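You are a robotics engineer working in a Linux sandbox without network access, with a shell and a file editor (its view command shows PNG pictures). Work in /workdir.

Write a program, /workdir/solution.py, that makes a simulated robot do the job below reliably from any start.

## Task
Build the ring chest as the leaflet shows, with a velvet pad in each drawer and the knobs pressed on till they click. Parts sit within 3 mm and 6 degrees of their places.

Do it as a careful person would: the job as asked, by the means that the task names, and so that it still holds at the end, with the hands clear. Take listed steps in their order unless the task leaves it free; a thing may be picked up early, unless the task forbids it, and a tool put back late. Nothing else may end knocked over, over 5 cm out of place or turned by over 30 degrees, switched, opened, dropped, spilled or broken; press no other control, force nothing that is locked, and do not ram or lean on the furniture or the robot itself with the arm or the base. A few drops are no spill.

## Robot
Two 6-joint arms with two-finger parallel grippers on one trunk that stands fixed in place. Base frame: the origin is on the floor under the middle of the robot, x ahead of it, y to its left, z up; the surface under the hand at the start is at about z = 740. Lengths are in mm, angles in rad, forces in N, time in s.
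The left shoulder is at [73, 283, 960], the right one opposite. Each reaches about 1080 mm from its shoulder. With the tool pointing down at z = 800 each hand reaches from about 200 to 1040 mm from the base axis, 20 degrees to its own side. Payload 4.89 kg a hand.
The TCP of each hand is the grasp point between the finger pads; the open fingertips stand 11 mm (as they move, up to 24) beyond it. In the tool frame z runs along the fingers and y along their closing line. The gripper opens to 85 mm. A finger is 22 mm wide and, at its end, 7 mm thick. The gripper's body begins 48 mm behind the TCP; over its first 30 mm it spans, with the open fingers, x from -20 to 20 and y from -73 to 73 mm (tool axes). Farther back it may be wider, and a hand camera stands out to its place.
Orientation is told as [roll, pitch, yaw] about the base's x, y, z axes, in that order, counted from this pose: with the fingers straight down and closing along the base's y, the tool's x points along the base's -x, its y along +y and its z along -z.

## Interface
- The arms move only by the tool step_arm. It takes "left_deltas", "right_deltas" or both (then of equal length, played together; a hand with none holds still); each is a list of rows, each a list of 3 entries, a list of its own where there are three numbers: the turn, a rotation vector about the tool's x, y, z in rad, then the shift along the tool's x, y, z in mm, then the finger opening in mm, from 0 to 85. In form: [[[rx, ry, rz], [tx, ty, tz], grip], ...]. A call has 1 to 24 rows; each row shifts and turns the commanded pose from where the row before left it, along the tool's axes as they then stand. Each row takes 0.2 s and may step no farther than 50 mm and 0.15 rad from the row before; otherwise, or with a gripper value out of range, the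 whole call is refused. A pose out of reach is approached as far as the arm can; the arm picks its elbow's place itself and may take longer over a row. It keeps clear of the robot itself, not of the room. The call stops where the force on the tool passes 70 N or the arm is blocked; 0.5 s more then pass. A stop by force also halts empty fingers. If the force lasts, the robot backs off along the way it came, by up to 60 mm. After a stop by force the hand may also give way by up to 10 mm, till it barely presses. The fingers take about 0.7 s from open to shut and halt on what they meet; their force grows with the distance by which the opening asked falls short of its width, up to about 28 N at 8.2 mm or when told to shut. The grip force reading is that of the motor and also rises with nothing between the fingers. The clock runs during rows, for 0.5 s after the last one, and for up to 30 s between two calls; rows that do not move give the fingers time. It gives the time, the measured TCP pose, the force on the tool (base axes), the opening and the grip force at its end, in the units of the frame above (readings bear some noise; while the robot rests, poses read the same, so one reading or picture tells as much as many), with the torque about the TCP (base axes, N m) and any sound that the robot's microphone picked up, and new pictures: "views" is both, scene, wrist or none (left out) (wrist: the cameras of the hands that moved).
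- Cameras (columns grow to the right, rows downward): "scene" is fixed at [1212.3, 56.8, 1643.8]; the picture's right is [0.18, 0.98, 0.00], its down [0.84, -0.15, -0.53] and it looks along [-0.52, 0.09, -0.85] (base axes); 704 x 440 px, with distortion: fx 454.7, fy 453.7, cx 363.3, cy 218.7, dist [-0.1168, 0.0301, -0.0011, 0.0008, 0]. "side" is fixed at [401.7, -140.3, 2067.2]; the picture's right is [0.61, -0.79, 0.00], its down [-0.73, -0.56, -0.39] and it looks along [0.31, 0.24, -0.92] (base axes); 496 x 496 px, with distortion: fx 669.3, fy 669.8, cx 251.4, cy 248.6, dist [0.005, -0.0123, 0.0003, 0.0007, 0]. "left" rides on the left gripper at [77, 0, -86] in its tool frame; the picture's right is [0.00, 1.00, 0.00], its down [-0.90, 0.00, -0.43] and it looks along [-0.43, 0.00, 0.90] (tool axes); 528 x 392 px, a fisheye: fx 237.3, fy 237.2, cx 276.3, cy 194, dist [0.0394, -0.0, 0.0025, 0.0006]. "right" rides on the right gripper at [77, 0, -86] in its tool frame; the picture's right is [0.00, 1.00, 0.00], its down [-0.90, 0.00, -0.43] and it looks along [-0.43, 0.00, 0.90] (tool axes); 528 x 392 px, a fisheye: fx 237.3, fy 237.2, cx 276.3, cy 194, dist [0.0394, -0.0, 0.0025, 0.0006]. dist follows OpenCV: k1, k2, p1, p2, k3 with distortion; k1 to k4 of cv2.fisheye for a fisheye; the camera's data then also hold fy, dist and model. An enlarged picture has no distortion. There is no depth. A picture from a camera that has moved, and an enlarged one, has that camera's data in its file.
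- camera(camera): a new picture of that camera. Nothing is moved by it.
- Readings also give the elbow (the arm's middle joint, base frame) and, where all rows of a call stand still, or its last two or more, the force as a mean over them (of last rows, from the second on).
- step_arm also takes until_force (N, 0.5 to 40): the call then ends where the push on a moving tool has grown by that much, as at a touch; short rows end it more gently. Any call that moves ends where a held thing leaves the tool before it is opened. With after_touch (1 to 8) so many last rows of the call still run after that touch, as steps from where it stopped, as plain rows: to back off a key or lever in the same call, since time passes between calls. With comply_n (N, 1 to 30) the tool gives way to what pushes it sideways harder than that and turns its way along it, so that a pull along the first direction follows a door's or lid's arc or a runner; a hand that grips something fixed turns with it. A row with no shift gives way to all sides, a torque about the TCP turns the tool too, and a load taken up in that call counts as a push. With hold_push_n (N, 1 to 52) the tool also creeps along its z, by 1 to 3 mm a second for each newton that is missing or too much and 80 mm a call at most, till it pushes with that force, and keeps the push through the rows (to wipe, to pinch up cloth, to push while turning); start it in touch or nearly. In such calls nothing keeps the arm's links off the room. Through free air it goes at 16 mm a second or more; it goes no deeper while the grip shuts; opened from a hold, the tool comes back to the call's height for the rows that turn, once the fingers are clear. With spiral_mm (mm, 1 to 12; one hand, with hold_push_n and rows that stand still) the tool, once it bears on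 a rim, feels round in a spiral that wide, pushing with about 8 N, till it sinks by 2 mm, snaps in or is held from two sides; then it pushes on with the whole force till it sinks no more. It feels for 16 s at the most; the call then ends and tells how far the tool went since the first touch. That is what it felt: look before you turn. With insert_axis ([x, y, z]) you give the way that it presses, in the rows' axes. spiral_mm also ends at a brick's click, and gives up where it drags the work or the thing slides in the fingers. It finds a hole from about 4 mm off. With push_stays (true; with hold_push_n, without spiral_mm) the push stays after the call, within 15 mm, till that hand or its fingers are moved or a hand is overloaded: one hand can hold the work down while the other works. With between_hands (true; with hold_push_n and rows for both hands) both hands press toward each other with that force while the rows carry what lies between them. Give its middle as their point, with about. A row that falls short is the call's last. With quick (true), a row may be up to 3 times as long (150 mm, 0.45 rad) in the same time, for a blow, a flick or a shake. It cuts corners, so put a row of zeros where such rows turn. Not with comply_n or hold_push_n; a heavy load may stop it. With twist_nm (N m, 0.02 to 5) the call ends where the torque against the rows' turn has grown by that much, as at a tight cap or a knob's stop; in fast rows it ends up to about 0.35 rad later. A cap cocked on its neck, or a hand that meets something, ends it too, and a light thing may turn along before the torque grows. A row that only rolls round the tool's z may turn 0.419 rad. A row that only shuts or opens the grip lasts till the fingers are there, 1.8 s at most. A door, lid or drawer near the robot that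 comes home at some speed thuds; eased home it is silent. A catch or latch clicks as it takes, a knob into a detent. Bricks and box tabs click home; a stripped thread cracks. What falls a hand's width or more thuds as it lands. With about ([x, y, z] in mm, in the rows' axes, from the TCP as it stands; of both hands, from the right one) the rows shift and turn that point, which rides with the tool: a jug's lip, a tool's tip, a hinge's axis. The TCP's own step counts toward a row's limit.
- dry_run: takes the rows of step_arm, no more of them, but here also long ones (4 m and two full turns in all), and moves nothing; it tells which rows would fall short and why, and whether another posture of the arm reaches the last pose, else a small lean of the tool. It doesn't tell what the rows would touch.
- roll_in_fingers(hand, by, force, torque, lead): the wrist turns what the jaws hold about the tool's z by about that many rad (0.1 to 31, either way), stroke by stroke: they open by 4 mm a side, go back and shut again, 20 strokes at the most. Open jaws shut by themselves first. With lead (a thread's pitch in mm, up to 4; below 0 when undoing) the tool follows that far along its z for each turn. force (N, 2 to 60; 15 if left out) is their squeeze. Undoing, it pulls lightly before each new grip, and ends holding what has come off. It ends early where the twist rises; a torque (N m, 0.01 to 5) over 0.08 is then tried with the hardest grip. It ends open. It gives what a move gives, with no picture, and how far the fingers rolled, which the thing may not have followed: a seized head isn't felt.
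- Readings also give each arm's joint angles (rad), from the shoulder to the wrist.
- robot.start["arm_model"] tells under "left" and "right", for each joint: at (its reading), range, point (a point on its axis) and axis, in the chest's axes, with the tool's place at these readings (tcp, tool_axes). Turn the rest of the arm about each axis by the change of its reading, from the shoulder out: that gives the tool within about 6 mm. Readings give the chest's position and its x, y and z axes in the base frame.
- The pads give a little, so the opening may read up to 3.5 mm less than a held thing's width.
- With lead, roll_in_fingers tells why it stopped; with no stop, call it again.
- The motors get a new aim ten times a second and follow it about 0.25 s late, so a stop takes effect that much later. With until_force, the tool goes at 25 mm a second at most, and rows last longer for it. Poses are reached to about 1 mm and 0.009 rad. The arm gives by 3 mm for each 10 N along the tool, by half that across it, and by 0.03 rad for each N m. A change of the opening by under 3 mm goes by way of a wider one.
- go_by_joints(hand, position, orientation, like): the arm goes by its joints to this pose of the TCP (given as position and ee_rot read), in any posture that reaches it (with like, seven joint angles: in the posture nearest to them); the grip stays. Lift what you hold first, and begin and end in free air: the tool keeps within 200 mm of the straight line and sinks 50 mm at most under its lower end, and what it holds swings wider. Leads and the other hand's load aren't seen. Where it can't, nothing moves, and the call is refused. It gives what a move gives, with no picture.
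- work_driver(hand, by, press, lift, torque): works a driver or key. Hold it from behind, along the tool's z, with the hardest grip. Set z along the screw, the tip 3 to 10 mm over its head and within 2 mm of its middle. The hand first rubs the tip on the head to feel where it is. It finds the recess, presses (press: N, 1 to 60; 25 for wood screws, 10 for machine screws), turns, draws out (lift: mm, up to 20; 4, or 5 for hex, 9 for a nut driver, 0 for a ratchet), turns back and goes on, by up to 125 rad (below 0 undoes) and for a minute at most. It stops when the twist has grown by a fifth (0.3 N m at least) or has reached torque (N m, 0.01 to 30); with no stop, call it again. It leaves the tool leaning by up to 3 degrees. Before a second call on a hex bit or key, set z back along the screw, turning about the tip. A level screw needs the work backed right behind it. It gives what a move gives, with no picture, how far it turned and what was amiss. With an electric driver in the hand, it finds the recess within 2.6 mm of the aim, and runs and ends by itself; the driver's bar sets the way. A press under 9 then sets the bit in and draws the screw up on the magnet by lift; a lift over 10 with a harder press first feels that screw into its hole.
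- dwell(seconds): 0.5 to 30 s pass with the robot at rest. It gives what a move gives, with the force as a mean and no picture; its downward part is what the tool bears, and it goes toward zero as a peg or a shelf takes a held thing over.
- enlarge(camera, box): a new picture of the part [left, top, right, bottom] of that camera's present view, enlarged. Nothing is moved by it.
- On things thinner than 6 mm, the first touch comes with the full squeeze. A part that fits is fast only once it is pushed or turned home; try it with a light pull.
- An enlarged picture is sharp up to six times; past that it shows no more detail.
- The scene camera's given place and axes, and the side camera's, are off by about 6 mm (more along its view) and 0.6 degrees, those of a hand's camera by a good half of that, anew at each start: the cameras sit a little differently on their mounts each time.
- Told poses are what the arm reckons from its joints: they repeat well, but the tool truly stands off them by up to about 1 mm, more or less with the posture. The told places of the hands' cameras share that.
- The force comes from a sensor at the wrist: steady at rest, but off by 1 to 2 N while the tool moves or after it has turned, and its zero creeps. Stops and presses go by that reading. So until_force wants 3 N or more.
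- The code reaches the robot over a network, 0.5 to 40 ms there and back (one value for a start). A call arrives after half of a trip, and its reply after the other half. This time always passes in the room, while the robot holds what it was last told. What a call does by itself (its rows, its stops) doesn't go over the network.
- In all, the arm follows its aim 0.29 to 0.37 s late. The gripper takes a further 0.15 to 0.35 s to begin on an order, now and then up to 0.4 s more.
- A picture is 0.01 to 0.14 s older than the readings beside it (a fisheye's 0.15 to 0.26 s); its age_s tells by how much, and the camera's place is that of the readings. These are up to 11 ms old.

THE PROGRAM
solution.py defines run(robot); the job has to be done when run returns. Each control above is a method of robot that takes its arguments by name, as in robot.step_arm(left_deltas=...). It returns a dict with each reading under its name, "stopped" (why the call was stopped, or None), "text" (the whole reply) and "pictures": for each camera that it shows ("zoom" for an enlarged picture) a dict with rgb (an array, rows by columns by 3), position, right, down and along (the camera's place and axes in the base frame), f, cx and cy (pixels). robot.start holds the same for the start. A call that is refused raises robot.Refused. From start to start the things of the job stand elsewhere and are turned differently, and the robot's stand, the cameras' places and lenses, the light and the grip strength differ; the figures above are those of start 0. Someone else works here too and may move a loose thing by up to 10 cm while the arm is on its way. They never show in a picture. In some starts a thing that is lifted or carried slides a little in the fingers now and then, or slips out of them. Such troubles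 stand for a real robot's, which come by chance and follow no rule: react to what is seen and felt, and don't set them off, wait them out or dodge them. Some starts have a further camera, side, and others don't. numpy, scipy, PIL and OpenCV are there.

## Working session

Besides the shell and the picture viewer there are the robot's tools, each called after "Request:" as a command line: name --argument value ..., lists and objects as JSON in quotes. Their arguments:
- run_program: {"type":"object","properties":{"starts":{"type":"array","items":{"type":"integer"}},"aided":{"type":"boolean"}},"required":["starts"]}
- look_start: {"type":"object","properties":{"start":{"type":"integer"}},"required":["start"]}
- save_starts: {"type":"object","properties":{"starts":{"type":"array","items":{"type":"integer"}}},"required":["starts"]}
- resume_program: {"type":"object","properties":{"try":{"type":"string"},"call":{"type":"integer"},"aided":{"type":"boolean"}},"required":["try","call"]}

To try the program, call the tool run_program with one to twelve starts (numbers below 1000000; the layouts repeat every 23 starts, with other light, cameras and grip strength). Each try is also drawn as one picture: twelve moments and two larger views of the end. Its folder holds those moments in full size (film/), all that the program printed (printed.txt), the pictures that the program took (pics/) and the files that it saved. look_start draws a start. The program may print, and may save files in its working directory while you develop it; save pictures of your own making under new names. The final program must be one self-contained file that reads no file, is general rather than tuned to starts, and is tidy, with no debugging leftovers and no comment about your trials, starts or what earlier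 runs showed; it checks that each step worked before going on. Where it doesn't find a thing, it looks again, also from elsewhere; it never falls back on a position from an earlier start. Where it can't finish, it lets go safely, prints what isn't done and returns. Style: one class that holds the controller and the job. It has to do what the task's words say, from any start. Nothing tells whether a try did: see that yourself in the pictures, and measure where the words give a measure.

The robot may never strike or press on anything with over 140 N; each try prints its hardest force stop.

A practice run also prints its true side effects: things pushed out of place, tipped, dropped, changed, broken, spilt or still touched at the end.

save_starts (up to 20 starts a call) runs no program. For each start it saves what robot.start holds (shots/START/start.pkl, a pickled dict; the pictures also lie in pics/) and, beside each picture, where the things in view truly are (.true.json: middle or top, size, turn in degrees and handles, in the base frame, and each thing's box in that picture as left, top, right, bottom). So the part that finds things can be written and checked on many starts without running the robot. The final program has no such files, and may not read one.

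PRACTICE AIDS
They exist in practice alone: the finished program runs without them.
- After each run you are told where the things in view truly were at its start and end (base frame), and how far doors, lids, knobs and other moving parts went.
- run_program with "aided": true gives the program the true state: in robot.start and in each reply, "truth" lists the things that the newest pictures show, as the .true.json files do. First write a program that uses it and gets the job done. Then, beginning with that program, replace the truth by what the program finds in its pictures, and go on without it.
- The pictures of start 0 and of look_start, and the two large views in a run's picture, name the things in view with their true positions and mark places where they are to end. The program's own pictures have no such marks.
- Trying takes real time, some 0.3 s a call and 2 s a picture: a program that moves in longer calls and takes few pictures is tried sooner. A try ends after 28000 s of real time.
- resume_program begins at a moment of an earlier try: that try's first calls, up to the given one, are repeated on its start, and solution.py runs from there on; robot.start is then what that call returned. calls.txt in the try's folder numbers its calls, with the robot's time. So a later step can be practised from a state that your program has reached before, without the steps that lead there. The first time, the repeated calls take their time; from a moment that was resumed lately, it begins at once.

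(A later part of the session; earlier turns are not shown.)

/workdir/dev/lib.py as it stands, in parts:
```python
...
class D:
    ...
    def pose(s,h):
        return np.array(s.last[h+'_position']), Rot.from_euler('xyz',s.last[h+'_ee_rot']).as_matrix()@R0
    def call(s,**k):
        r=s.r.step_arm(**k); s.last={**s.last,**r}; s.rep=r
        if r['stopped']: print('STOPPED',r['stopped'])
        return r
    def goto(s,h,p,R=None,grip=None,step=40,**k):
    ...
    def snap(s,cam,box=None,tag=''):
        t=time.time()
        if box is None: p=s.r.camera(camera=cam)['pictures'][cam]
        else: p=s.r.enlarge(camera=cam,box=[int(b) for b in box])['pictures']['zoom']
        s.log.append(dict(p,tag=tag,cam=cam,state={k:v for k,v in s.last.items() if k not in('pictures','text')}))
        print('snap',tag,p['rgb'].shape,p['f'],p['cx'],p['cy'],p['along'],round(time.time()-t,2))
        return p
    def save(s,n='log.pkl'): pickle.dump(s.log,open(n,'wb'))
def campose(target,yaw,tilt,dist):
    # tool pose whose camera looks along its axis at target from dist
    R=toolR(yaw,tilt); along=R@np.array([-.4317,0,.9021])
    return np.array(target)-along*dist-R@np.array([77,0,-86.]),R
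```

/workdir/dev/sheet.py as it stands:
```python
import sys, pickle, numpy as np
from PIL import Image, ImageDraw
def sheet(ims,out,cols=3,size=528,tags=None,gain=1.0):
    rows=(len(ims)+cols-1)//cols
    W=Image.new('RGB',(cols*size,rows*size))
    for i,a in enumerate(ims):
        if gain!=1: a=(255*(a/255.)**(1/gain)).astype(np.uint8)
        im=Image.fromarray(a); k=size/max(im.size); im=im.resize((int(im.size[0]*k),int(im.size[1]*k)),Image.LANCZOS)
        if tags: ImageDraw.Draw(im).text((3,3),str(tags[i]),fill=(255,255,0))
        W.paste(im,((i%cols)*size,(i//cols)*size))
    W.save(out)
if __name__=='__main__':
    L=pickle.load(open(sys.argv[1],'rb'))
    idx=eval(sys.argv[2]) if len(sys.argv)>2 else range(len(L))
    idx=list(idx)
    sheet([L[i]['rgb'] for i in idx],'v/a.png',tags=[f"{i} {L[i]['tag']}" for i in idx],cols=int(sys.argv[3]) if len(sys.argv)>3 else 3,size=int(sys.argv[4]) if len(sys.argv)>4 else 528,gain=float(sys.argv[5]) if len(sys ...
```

View /workdir/v/a.png

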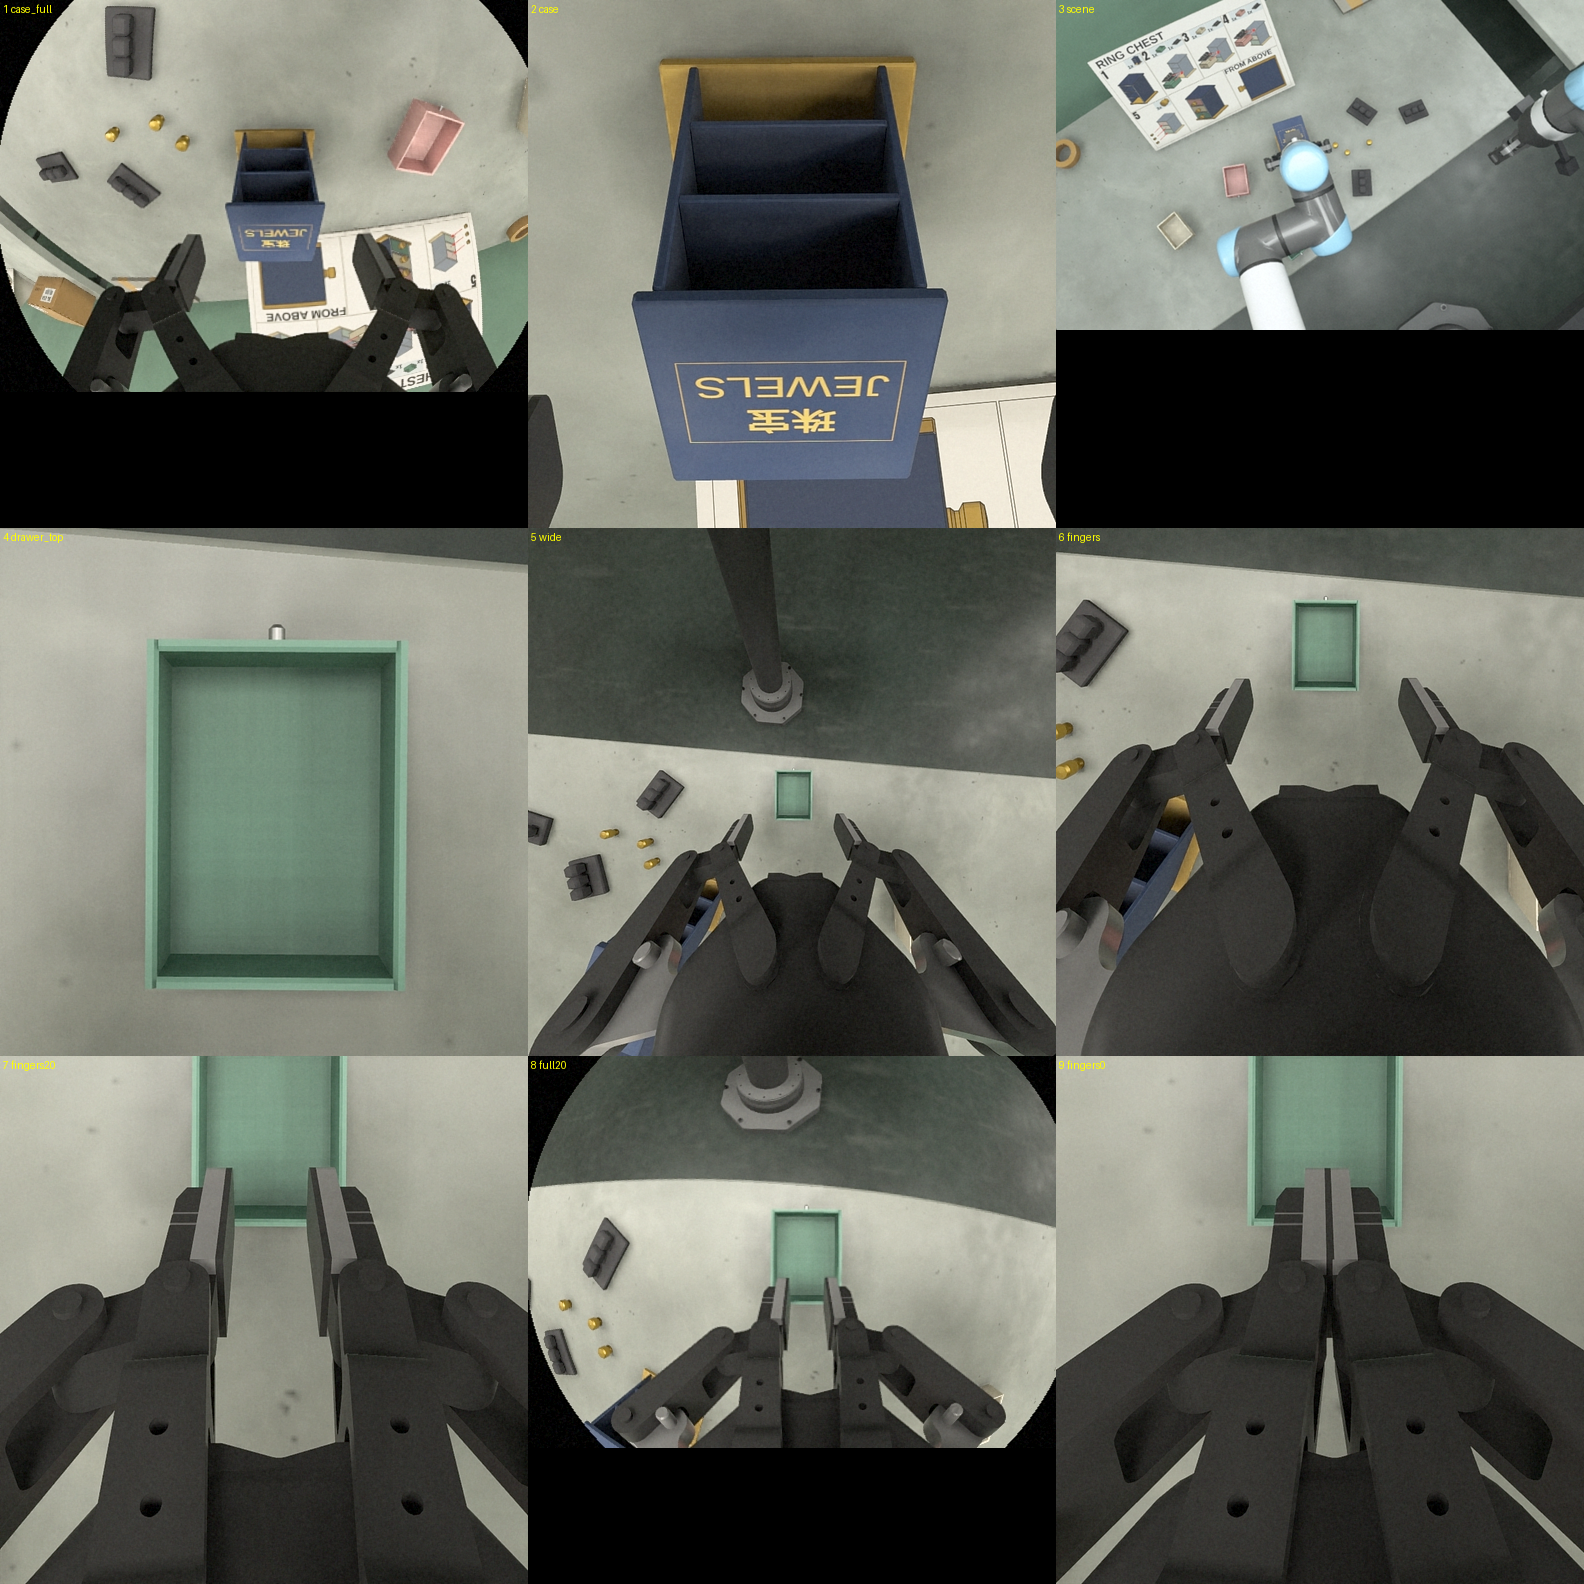

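```bash
cd /workdir; cat > dev/e2.py <<'E'
def run(robot):
    d=D(robot); h='left'
    def look(tg,yaw,tilt,dist,half,tag):
        p,R=campose(tg,yaw,tilt,dist)
        q,_=d.pose(h)
        if np.linalg.norm((p-q)[:2])>40:
            z=max(q[2],p[2],900)
            d.goto(h,[q[0],q[1],z]); d.goto(h,[p[0],p[1],z],R)
        d.goto(h,p,R); d.call(**{h+'_deltas':[[[0,0,0],[0,0,0],85]]*2})
        w=237.3*np.arctan(half/dist)
        d.snap(h,[276-w,194-w,276+w,194+w],tag)
    c=[923,65,800]
    look(c,-17,40,225,85,'case front')
    look(c,15,25,225,85,'case fr')
    look(c,50,25,225,85,'case fr2')
    look(c,-55,25,225,85,'case fl')
    look(c,-107,30,225,85,'case left')
    look([923,65,850],-17,-25,190,65,'case top')
    look([923,65,850],-100,-25,190,65,'case top2')
    c=[716,213,755]
    look(c,5,-25,170,55,'drawer top')
    look(c,-85,-25,170,55,'drawer top2')
    look(c,-85,35,160,55,'drawer side')
    look(c,-40,15,160,55,'drawer obl')
    look(c,5,40,170,45,'drawer front')
    look(c,50,20,160,55,'drawer obl2')
    c=[739,-22,748]
    look(c,-33,-25,160,50,'pad top')
    look(c,-33,40,160,40,'pad end')
    look(c,57,40,160,45,'pad side')
    look(c,10,15,160,45,'pad obl')
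    c=[815,-102,748]
    look(c,-10,45,150,25,'knob side')
    look(c,-10,10,150,25,'knob obl')
    look(c,-30,-25,155,25,'knob top')
    d.save()
E
cat dev/lib.py dev/e2.py | sed 's/^        print(.goto/        0 and print('"'"'goto/' > solution.py
```

```text
(no output)
```

Request:
run_program --starts '[6]'

```text
start 6: the program ran to its end; ended at 97 s after 88 calls; force stops 0; side effects: none; picture: runs/005_start6/film.png
truly, at the start (base frame, mm): ring chest case middle [923.0, 65.0, 796.0], turned -107.0 degrees; ring drawer middle [716.0, 213.0, 755.0], turned -85.0 degrees; velvet ring pad middle [739.0, -22.0, 751.0], turned 57.0 degrees; ring drawer middle [906.0, 442.0, 755.0], turned -83.0 degrees; velvet ring pad middle [898.0, -140.0, 751.0], turned 108.0 degrees; ring drawer middle [926.0, 245.0, 755.0], turned -115.0 degrees; velvet ring pad middle [816.0, -256.0, 751.0], turned 167.0 degrees; brass drawer knob middle [815.0, -102.0, 748.0], turned 134.0 degrees; brass drawer knob middle [860.0, -24.0, 748.0], turned 105.0 degrees; brass drawer knob middle [826.0, -38.0, 748.0], turned -175.0 degrees
truly, at the end (base frame, mm): ring chest case middle [923.0, 65.0, 796.0], turned -107.0 degrees; ring drawer middle [716.0, 213.0, 755.0], turned -85.0 degrees; velvet ring pad middle [739.0, -22.0, 751.0], turned 57.0 degrees; ring drawer middle [906.0, 442.0, 755.0], turned -83.0 degrees; velvet ring pad middle [898.0, -140.0, 751.0], turned 108.0 degrees; ring drawer middle [926.0, 245.0, 755.0], turned -115.0 degrees; velvet ring pad middle [816.0, -256.0, 751.0], turned 167.0 degrees; brass drawer knob middle [815.0, -102.0, 748.0], turned 134.0 degrees; brass drawer knob middle [860.0, -24.0, 748.0], turned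 105.0 degrees; brass drawer knob middle [826.0, -38.0, 748.0], turned -175.0 degrees; leaflet middle [1193.0, 159.0, 873.0], turned -98.0 degrees
snap case front (528, 528, 3) 675.4 266.4 265.6 [ 0.8711 -0.2714 -0.4092] 1.44
snap case fr (528, 528, 3) 675.4 266.4 265.6 [ 0.7466  0.1995 -0.6347] 2.06
snap case fr2 (528, 528, 3) 675.4 266.4 265.6 [ 0.4967  0.5879 -0.6384] 1.62
snap case fl (528, 528, 3) 675.4 266.4 265.6 [ 0.4438 -0.6308 -0.6364] 2.36
snap case left (528, 528, 3) 675.4 266.4 265.6 [-0.1375 -0.8068 -0.5747] 2.3
snap case top (528, 528, 3) 745.4 266.7 265.6 [-0.0334 -0.7566 -0.6531] 1.5
snap case top2 (528, 528, 3) 745.4 266.7 265.6 [-0.0275 -0.717  -0.6965] 1.32
snap drawer top (528, 528, 3) 790.7 266.9 265.7 [ 7.e-03 -7.e-04 -1.e+00] 1.4
snap drawer top2 (528, 528, 3) 790.7 266.9 265.7 [ 0.0049 -0.0061 -1.    ] 1.49
snap drawer side (528, 528, 3) 745.4 266.7 265.6 [ 0.0792 -0.866  -0.4937] 1.39
snap drawer obl (528, 528, 3) 745.4 266.7 265.6 [ 0.5014 -0.4179 -0.7577] 1.99
snap drawer front (528, 528, 3) 977.2 267.4 265.9 [ 0.9057  0.0728 -0.4177] 1.43
snap drawer obl2 (528, 528, 3) 745.4 266.7 265.6 [ 0.4532  0.5515 -0.7005] 1.41
snap pad top (528, 528, 3) 828.1 266.8 265.7 [ 0.1176  0.0149 -0.993 ] 1.27
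snap pad end (528, 528, 3) 1031.9 267.6 266.3 [ 0.7652 -0.4927 -0.4144] 1.24
snap pad side (528, 528, 3) 913.0 267.4 265.9 [ 0.7421  0.5238 -0.4183] 1.6
snap pad obl (528, 528, 3) 913.0 267.4 265.9 [ 0.6424  0.1128 -0.758 ] 1.24
snap knob side (528, 528, 3) 1558.2 269.5 267.5 [ 0.9282 -0.161  -0.3355] 1.11
snap knob obl (528, 528, 3) 1558.2 269.5 267.5 [ 0.5732 -0.1061 -0.8125] 1.35
snap knob top (528, 528, 3) 1644.0 269.8 267.7 [ 0.4414 -0.1046 -0.8912] 1.23
```

```bash
cd /workdir; python3 dev/sheet.py runs/005_start6/log.pkl "range(0,9)"; cp v/a.png v/b.png;  python3 dev/sheet.py runs/005_start6/log.pkl "[9,10,11,13,14,15,16,17,18]"
```

```text
(no output)
```

View /workdir/v/b.png

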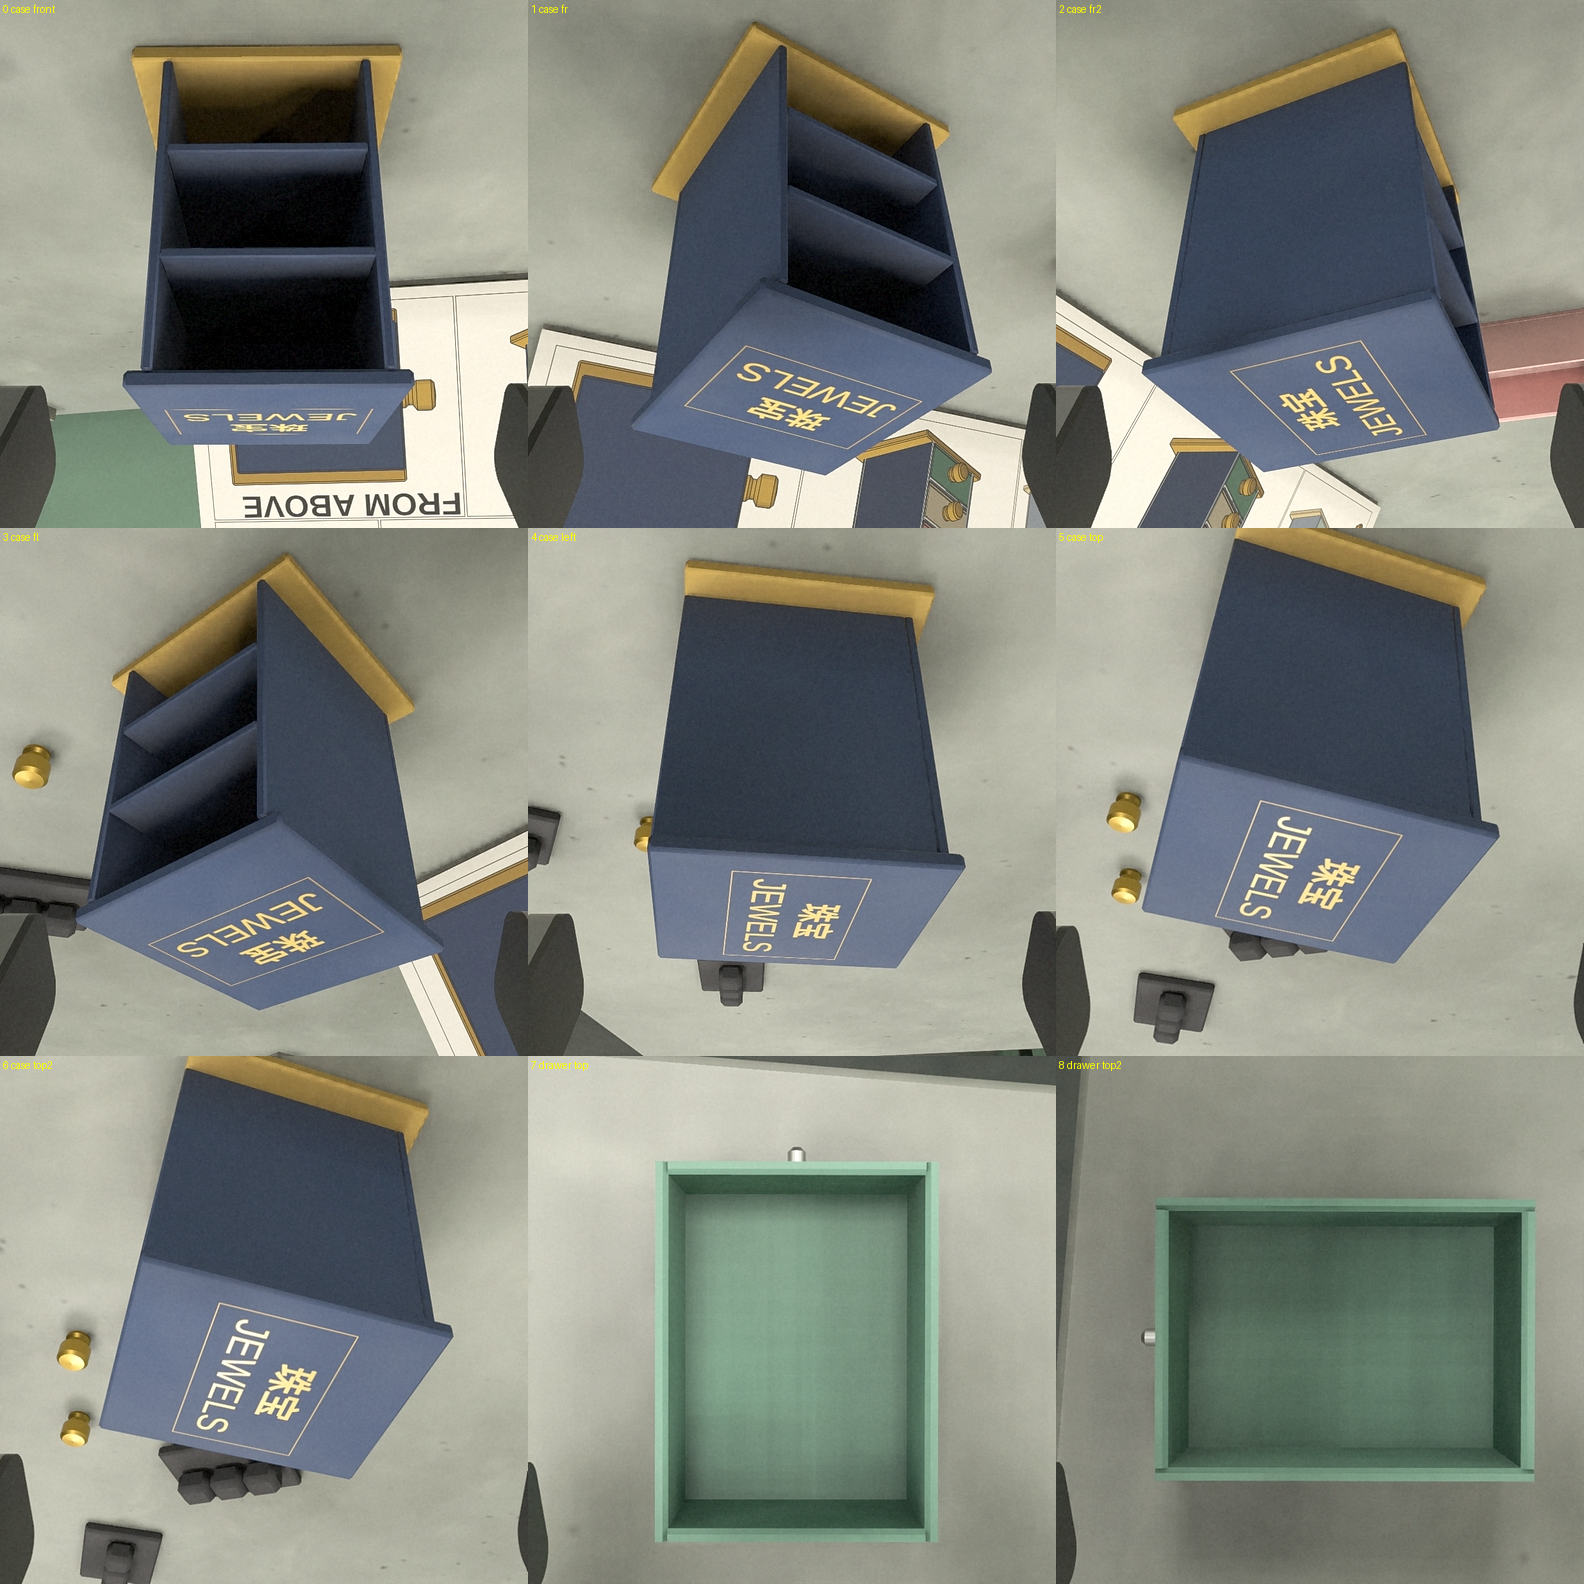

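View /workdir/v/a.png

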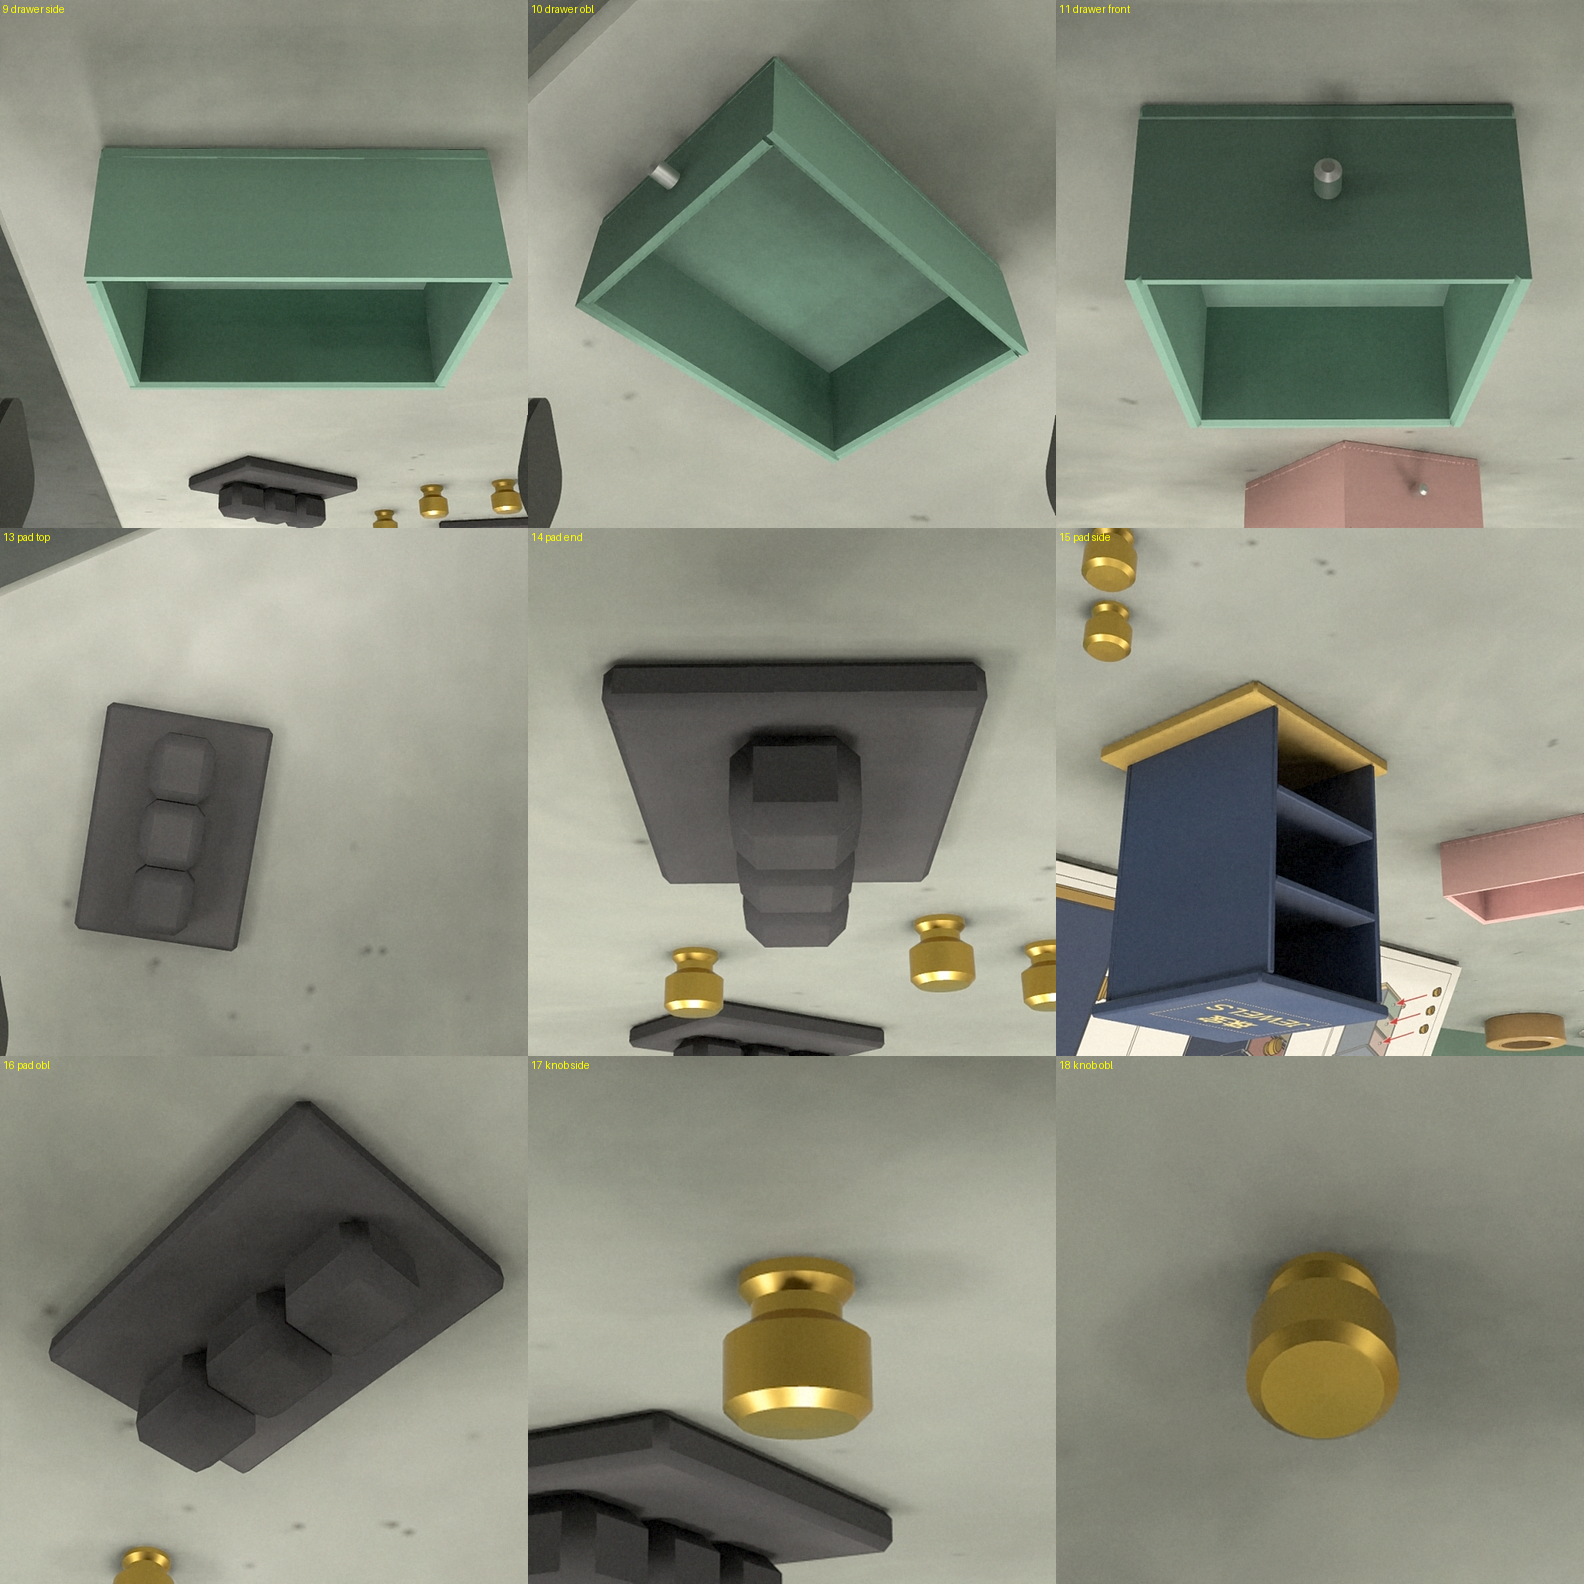

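```bash
cd /workdir; cat > dev/fit.py <<'E'
import numpy as np, cv2, itertools
from scipy.spatial import ConvexHull
from scipy.spatial.transform import Rotation as Rot
from scipy.ndimage import map_coordinates
def T(rv=(0,0,0),p=(0,0,0)):
    M=np.eye(4); M[:3,:3]=Rot.from_rotvec(rv).as_matrix(); M[:3,3]=p; return M
def camT(p):
    M=np.eye(4); U,_,V=np.linalg.svd(np.array([p['right'],p['down'],p['along']]).T); M[:3,:3]=U@V; M[:3,3]=p['position']; return M
def box(x0,x1,y0,y1,z0,z1,c):
    lo=np.array([x0,y0,z0],float); hi=np.array([x1,y1,z1],float); m=(lo+hi)/2; h=(hi-lo)/2
    return np.array([m+np.array(s)*(h-c*(1-np.eye(3)[k])) for s in itertools.product((-1,1),repeat=3) for k in range(3)])
def lathe(prof,n=24,axis='z',at=(0,0,0)):
    a=np.arange(n)*2*np.pi/n
    P=np.array([[r*np.cos(t),r*np.sin(t),z] for r,z in prof for t in a])
    if axis=='-y': P=np.c_[P[:,0],-P[:,2],P[:,1]]
    return P+at
def topo(solids,step=2.0,minlen=2.5):
    "samples as (solid, i, j, t, n1, n2, smooth)"
    out=[]; planes=[]
    for k,V in enumerate(solids):
        H=ConvexHull(V); planes.append(np.unique(np.round(H.equations,5),axis=0))
        for f,nb in enumerate(H.neighbors):
            for m,g in enumerate(nb):
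                d=H.equations[f,:3]@H.equations[g,:3]
                if g<f or d>0.9999: continue
                i,j=np.delete(H.simplices[f],m); L=np.linalg.norm(V[i]-V[j])
                if L<minlen and len(V)==24: continue
                n=max(1,int(L/step))
                for t in (np.arange(n)+.5)/n: out.append((k,i,j,t,*H.equations[f,:3],*H.equations[g,:3],d>0.95))
    return np.array(out),planes
def points(solids,S):
    off=np.cumsum([0]+[len(v) for v in solids]); V=np.vstack(solids); k=S[:,0].astype(int)
    A=V[off[k]+S[:,1].astype(int)]; B=V[off[k]+S[:,2].astype(int)]
    return A+(B-A)*S[:,3:4],(B-A)/np.linalg.norm(B-A,axis=1)[:,None]
def visible(P,S,planes,C):
    v=C-P; L=np.linalg.norm(v,axis=1); v=v/L[:,None]
    a=(S[:,4:7]*v).sum(1); b=(S[:,7:10]*v).sum(1)
    sil=(a>0)!=(b>0)
    ok=np.where(S[:,10]>0,sil,(a>0)|(b>0))
    for k,E in enumerate(planes):
        d=P@E[:,:3].T+E[:,3]-0.05; r=v@E[:,:3].T
        with np.errstate(divide='ignore',invalid='ignore'): t=-d/r
        t0=np.where(r<0,t,-1e9).max(1); t1=np.where(r>0,t,1e9).min(1)
        ok&=~((t0<t1)&(t1>0.3)&(S[:,0]!=k))
    return ok,sil
def proj(p,M,P):
    Q=P@M[:3,:3].T+M[:3,3]; return np.c_[p['f']*Q[:,0]/Q[:,2]+p['cx'],p['f']*Q[:,1]/Q[:,2]+p['cy']]
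def prep(p,sig=0.8):
    return cv2.GaussianBlur(np.log(p['rgb'].astype(np.float32)+12),(0,0),sig)
def search(img,uv,n,rng,prior=None):
    s=np.arange(-rng-1,rng+1.01,0.5); t=np.c_[-n[:,1],n[:,0]]
    pr=0
    for o in (-2,-1,0,1,2):
        X=(uv[:,None]+s[None,:,None]*n[:,None]+o*t[:,None]).astype(np.float32)
        pr=pr+cv2.remap(img,X[...,0],X[...,1],cv2.INTER_LINEAR,borderMode=cv2.BORDER_REPLICATE)/5
    g=np.linalg.norm(pr[:,2:]-pr[:,:-2],axis=2); s=s[1:-1]
    pk=(g[:,1:-1]>=g[:,2:])&(g[:,1:-1]>g[:,:-2])
    sc=np.where(pk,g[:,1:-1]*np.exp(-.5*(s[1:-1]/(rng*.6))**2),0)
    i=sc.argmax(1)+1; r=np.arange(len(i)); a,b,c=g[r,i-1],g[r,i],g[r,i+1]
    d=s[i]+0.25*(a-c)/np.minimum(a-2*b+c,-1e-9)
    return d,np.where(sc.max(1)>0,b,0)
def case_model(g):
    c=g['c']
    return [box(-43,43,g['py0'],g['py1'],0,g['pz'],g['cp']),
        box(-g['lx'],g['lx'],g['ly0'],g['ly1'],g['lz0'],g['lz1'],g['cp']),
        box(-g['so'],-g['si'],g['sy0'],g['sy1'],g['pz'],g['lz0'],c),box(g['si'],g['so'],g['sy0'],g['sy1'],g['pz'],g['lz0'],c),
        box(-g['so'],g['so'],g['sy1'],g['by1'],g['pz'],g['lz0'],c),
        box(-g['si'],g['si'],g['hy0'],g['sy1'],g['h1a'],g['h1b'],c),box(-g['si'],g['si'],g['hy0'],g['sy1'],g['h2a'],g['h2b'],c)]
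CASE=dict(c=.6,cp=.8,py0=-43.5,py1=43.5,pz=5,lx=37,ly0=-41.5,ly1=41.5,lz0=107,lz1=111,so=33,si=30,sy0=-40.5,sy1=37.5,by1=40.5,hy0=-40.5,h1a=37,h1b=40,h2a=72,h2b=75)
def drawer_model(g):
    c=g['c']; xo,xi,yo,yi,b,h=[g[k] for k in('xo','xi','yo','yi','b','h')]
    return [box(-xo,xo,-yo,yo,0,b,c),box(-xo,-xi,-yo,yo,b,h,c),box(xi,xo,-yo,yo,b,h,c),box(-xi,xi,-yo,-yi,b,h,c),box(-xi,xi,yi,yo,b,h,c),
        lathe([(g['sr'],0),(g['sr'],g['sl']-g['sc']),(g['sr']-g['sc'],g['sl'])],axis='-y',at=(0,-yo,g['sz']))]
DRAWER=dict(c=.5,xo=29,xi=26.5,yo=39,yi=36.5,b=2.5,h=30,sr=2,sl=6,sc=1,sz=15)
def pad_model(g):
    return [box(-g['x'],g['x'],-g['y'],g['y'],0,g['b'],g['c'])]+[box(-g['rx'],g['rx'],k*g['pitch']-g['ry'],k*g['pitch']+g['ry'],g['r0'],g['h'],g['rc']) for k in(-1,0,1)]
PAD=dict(x=25.5,y=35.5,b=6,c=1.2,rx=9,ry=9.8,pitch=20,r0=6,h=22,rc=3)
def knob_model(g):
    return [lathe([(g['rf'],0),(g['rf'],g['z1']),(g['rn'],g['z2'])],32),lathe([(g['rn'],g['z2']),(g['rn'],g['z3'])],32),lathe([(g['rn'],g['z3']),(g['rh'],g['z4']),(g['rh'],g['z5']),(g['rt'],g['z6'])],32)]
KNOB=dict(rf=6,rn=4.7,rh=7.5,rt=6,z1=1.2,z2=3,z3=5.5,z4=7.5,z5=14,z6=16)
def overlay(p,M,solids,up=2,step=1.):
    S,pl=topo(solids,step); P,D=points(solids,S); ok,sil=visible(P,S,pl,np.linalg.inv(M)[:3,3])
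    im=cv2.resize((255*(p['rgb']/255.)**.7).astype(np.uint8),None,fx=up,fy=up,interpolation=cv2.INTER_CUBIC)
    for u in (proj(p,M,P[ok])+.5)*up-.5: cv2.circle(im,(int(round(u[0])),int(round(u[1]))),0,(255,0,0),-1)
    return im
E
cat > dev/ba.py <<'E'
import sys; sys.path.insert(0,'dev')
from fit import *; import pickle
from scipy.optimize import least_squares
from sheet import sheet
L=pickle.load(open('runs/005_start6/log.pkl','rb'))
objs={'case':(case_model,CASE,[923,65,-107],[0,1,2,3,4,5,6,15]),'drawer':(drawer_model,DRAWER,[716.3+3,213.3,-85],[7,8,9,10,11,12]),'pad':(pad_model,PAD,[739,-22,57],[13,14,16]),'knob':(knob_model,KNOB,[815,-102,0],[17,18,19])}
x={}
for o,(m,g,p,v) in objs.items():
    for k in g: x[o,k]=float(g[k])
    x[o,'X'],x[o,'Y'],x[o,'A']=map(float,p)
for i in range(6): x['cam',i]=0.
x['z',0]=740.
for i in range(len(L)):
    for j in range(6): x['v',i,j]=0.
x0=dict(x)
def pose(x,o,i):
    v=np.array([x['v',i,j] for j in range(6)]); c=np.array([x['cam',j] for j in range(6)])
    return np.linalg.inv(camT(L[i])@T((c[:3]+v[:3])/200,c[3:]+v[3:]))@T((0,0,np.radians(x[o,'A'])),(x[o,'X'],x[o,'Y'],x['z',0]))
def sol(x,o): return objs[o][0]({k:x[o,k] for k in objs[o][1]})
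for it,(rng,geo,sig) in enumerate([(25,0,2),(20,0,2),(12,0,1.5),(8,0,1.2),(6,1,1),(5,1,1),(4,1,.8),(3,1,.8),(3,1,.8),(2,1,.7),(2,1,.7),(1.5,1,.7),(1.5,1,.7)]):
    obs=[]; tp={}
    for o in objs:
        s=sol(x,o); S,pl=topo(s); P,D=points(s,S); tp[o]=S
        for i in objs[o][3]:
            M=pose(x,o,i); ok,sil=visible(P,S,pl,np.linalg.inv(M)[:3,3])
            if rng>3: ok&=sil
            uv=proj(L[i],M,P); t=proj(L[i],M,P+.1*D)-uv; t/=np.linalg.norm(t,axis=1)[:,None]; n=np.c_[-t[:,1],t[:,0]]
            ok&=(uv>5).all(1)&(uv<522).all(1); idx=np.where(ok)[0]
            d,g=search(prep(L[i],sig),uv[idx],n[idx],rng)
            k=g>0.025/sig
            obs.append((o,i,idx[k],n[idx][k],(uv[idx]+d[:,None]*n[idx])[k],np.minimum(1,g[k]*sig/0.15)))
    keys=[k for k in x if (k[0] in('cam','z') or k[1] in('X','Y','A') or (k[0]=='v' and it>1) or (geo and k[0]!='v'))]
    sg=np.array([4 if k[0]=='cam' else .05 if k[0]=='v' else 5 if k[1] in('X','Y','A') else .1 if k[0]=='z' else .5 for k in keys])
    def res(x):
        P={o:points(sol(x,o),tp[o])[0] for o in objs}
        return np.concatenate([((proj(L[i],pose(x,o,i),P[o][idx])-q)*n).sum(1) for o,i,idx,n,q,w in obs])
    W=np.concatenate([o[5] for o in obs]); r=res(x)
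    J=np.array([(res({**x,k:x[k]+1e-3})-r)/1e-3 for k in keys]).T
    pr=np.array([x[k]-x0[k] for k in keys]); dx=np.zeros(len(keys))
    for _ in range(10):
        e=r+J@dx; w=W/(1+(e/(rng*.25))**2)
        dx=np.linalg.solve(J.T@(J*w[:,None])+np.diag(1/sg**2),-J.T@(w*r)-pr/sg**2)
    for k,v in zip(keys,dx): x[k]+=v
    print(it,len(r),np.median(abs(e)),np.round([x['cam',j] for j in range(6)],2),round(x['z',0],2))
for o in objs: print(o,{k[1]:round(float(v),2) for k,v in x.items() if k[0]==o})
print(np.round([[x['v',i,j] for j in range(6)] for i in range(len(L))],2))
pickle.dump(x,open('dev/ba.pkl','wb'))
sheet([overlay(L[i],pose(x,o,i),sol(x,o)) for o,i in [('case',0),('case',4),('drawer',11),('pad',14)]],'v/a.png',2,800)
E
time python3 dev/ba.py
```

```text
0 6664 2.820400228944051 [ 1.52 -0.05  0.27 -1.4  -0.67 -6.76] 741.01
1 6805 2.2989165864025485 [ 1.45  0.18  0.54 -1.89 -1.28 -7.35] 740.98
2 6790 1.5320983290313865 [ 1.59 -0.02  1.14 -1.6  -1.3  -7.37] 741.0
3 6782 1.2284931261985705 [ 1.64  0.1   1.26 -1.71 -1.1  -7.35] 741.12
4 6742 0.4235121587167935 [ 0.15  0.77  1.01 -2.21 -2.46 -9.94] 740.93
5 6827 0.29269313232468774 [-0.11  0.76  1.06 -2.19 -2.68 -9.03] 740.98
6 6640 0.24242812855729068 [-0.09  0.71  1.1  -2.14 -2.66 -8.59] 741.0
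7 15870 0.3269165587472236 [ 0.22  0.59  1.15 -1.99 -2.34 -7.43] 741.11
8 16174 0.2952003249774266 [ 0.23  0.57  1.13 -1.98 -2.31 -7.35] 741.12
9 15739 0.24778832263641581 [ 0.16  0.55  1.15 -1.96 -2.42 -7.29] 741.06
10 15580 0.2465245486173826 [ 0.16  0.55  1.15 -1.96 -2.42 -7.27] 741.06
11 13127 0.22167558788276998 [ 0.13  0.57  1.18 -1.99 -2.45 -7.31] 740.99
12 15229 0.22800063019982497 [ 0.11  0.56  1.14 -1.98 -2.46 -7.26] 740.95
case {'c': 0.0, 'cp': 0.97, 'py0': -41.73, 'py1': 45.28, 'pz': 6.67, 'lx': 37.02, 'ly0': -41.79, 'ly1': 42.35, 'lz0': 106.59, 'lz1': 111.62, 'so': 32.43, 'si': 29.72, 'sy0': -41.55, 'sy1': 36.52, 'by1': 39.6, 'hy0': -41.71, 'h1a': 38.21, 'h1b': 40.39, 'h2a': 72.48, 'h2b': 74.73, 'X': 920.43, 'Y': 64.63, 'A': -106.88}
drawer {'c': 0.0, 'xo': 29.29, 'xi': 26.5, 'yo': 38.84, 'yi': 36.52, 'b': 3.05, 'h': 29.06, 'sr': 2.03, 'sl': 5.23, 'sc': -0.01, 'sz': 15.17, 'X': 718.97, 'Y': 213.15, 'A': -85.5}
pad {'x': 25.72, 'y': 35.75, 'b': 7.12, 'c': 1.59, 'rx': 9.02, 'ry': 9.78, 'pitch': 20.04, 'r0': 5.52, 'h': 22.12, 'rc': 3.37, 'X': 738.27, 'Y': -23.08, 'A': 57.31}
knob {'rf': 5.85, 'rn': 4.62, 'rh': 7.5, 'rt': 6.01, 'z1': 1.78, 'z2': 3.37, 'z3': 5.35, 'z4': 7.35, 'z5': 14.33, 'z6': 15.86, 'X': 814.07, 'Y': -102.83, 'A': -1.56}
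[[ 0.05 -0.03  0.01 -0.03 -0.05  0.03]
 [-0.04  0.09  0.05  0.06  0.05 -0.01]
 [-0.11 -0.01  0.04 -0.03  0.08 -0.03]
 [ 0.09 -0.07 -0.02 -0.08 -0.06 -0.02]
 [ 0.11 -0.   -0.04  0.02 -0.1   0.04]
 [-0.04 -0.06 -0.02 -0.03  0.05  0.04]
 [-0.01 -0.01 -0.01  0.01  0.03 -0.02]
 [-0.13  0.06  0.01  0.06  0.16 -0.01]
 [-0.02  0.05 -0.01  0.07  0.03 -0.01]
 [ 0.12 -0.05 -0.01 -0.05 -0.1   0.07]
 [-0.02 -0.05  0.01 -0.08  0.02  0.  ]
 [ 0.14  0.01  0.    0.   -0.12 -0.01]
 [-0.03  0.06  0.    0.08  0.02 -0.05]
 [-0.12  0.08 -0.02  0.06  0.09  0.01]
 [ 0.08 -0.02  0.   -0.04 -0.11 -0.01]
 [-0.14 -0.04  0.01 -0.02  0.08 -0.01]
 [ 0.05 -0.01  0.01 -0.01 -0.05 -0.  ]
 [ 0.01 -0.    0.   -0.   -0.02 -0.01]
 [ 0.06  0.02  0.    0.02 -0.08  0.  ]
 [-0.06 -0.01  0.   -0.02  0.09  0.  ]]
real	0m17.637s
user	0m19.666s
sys	0m0.415s
```

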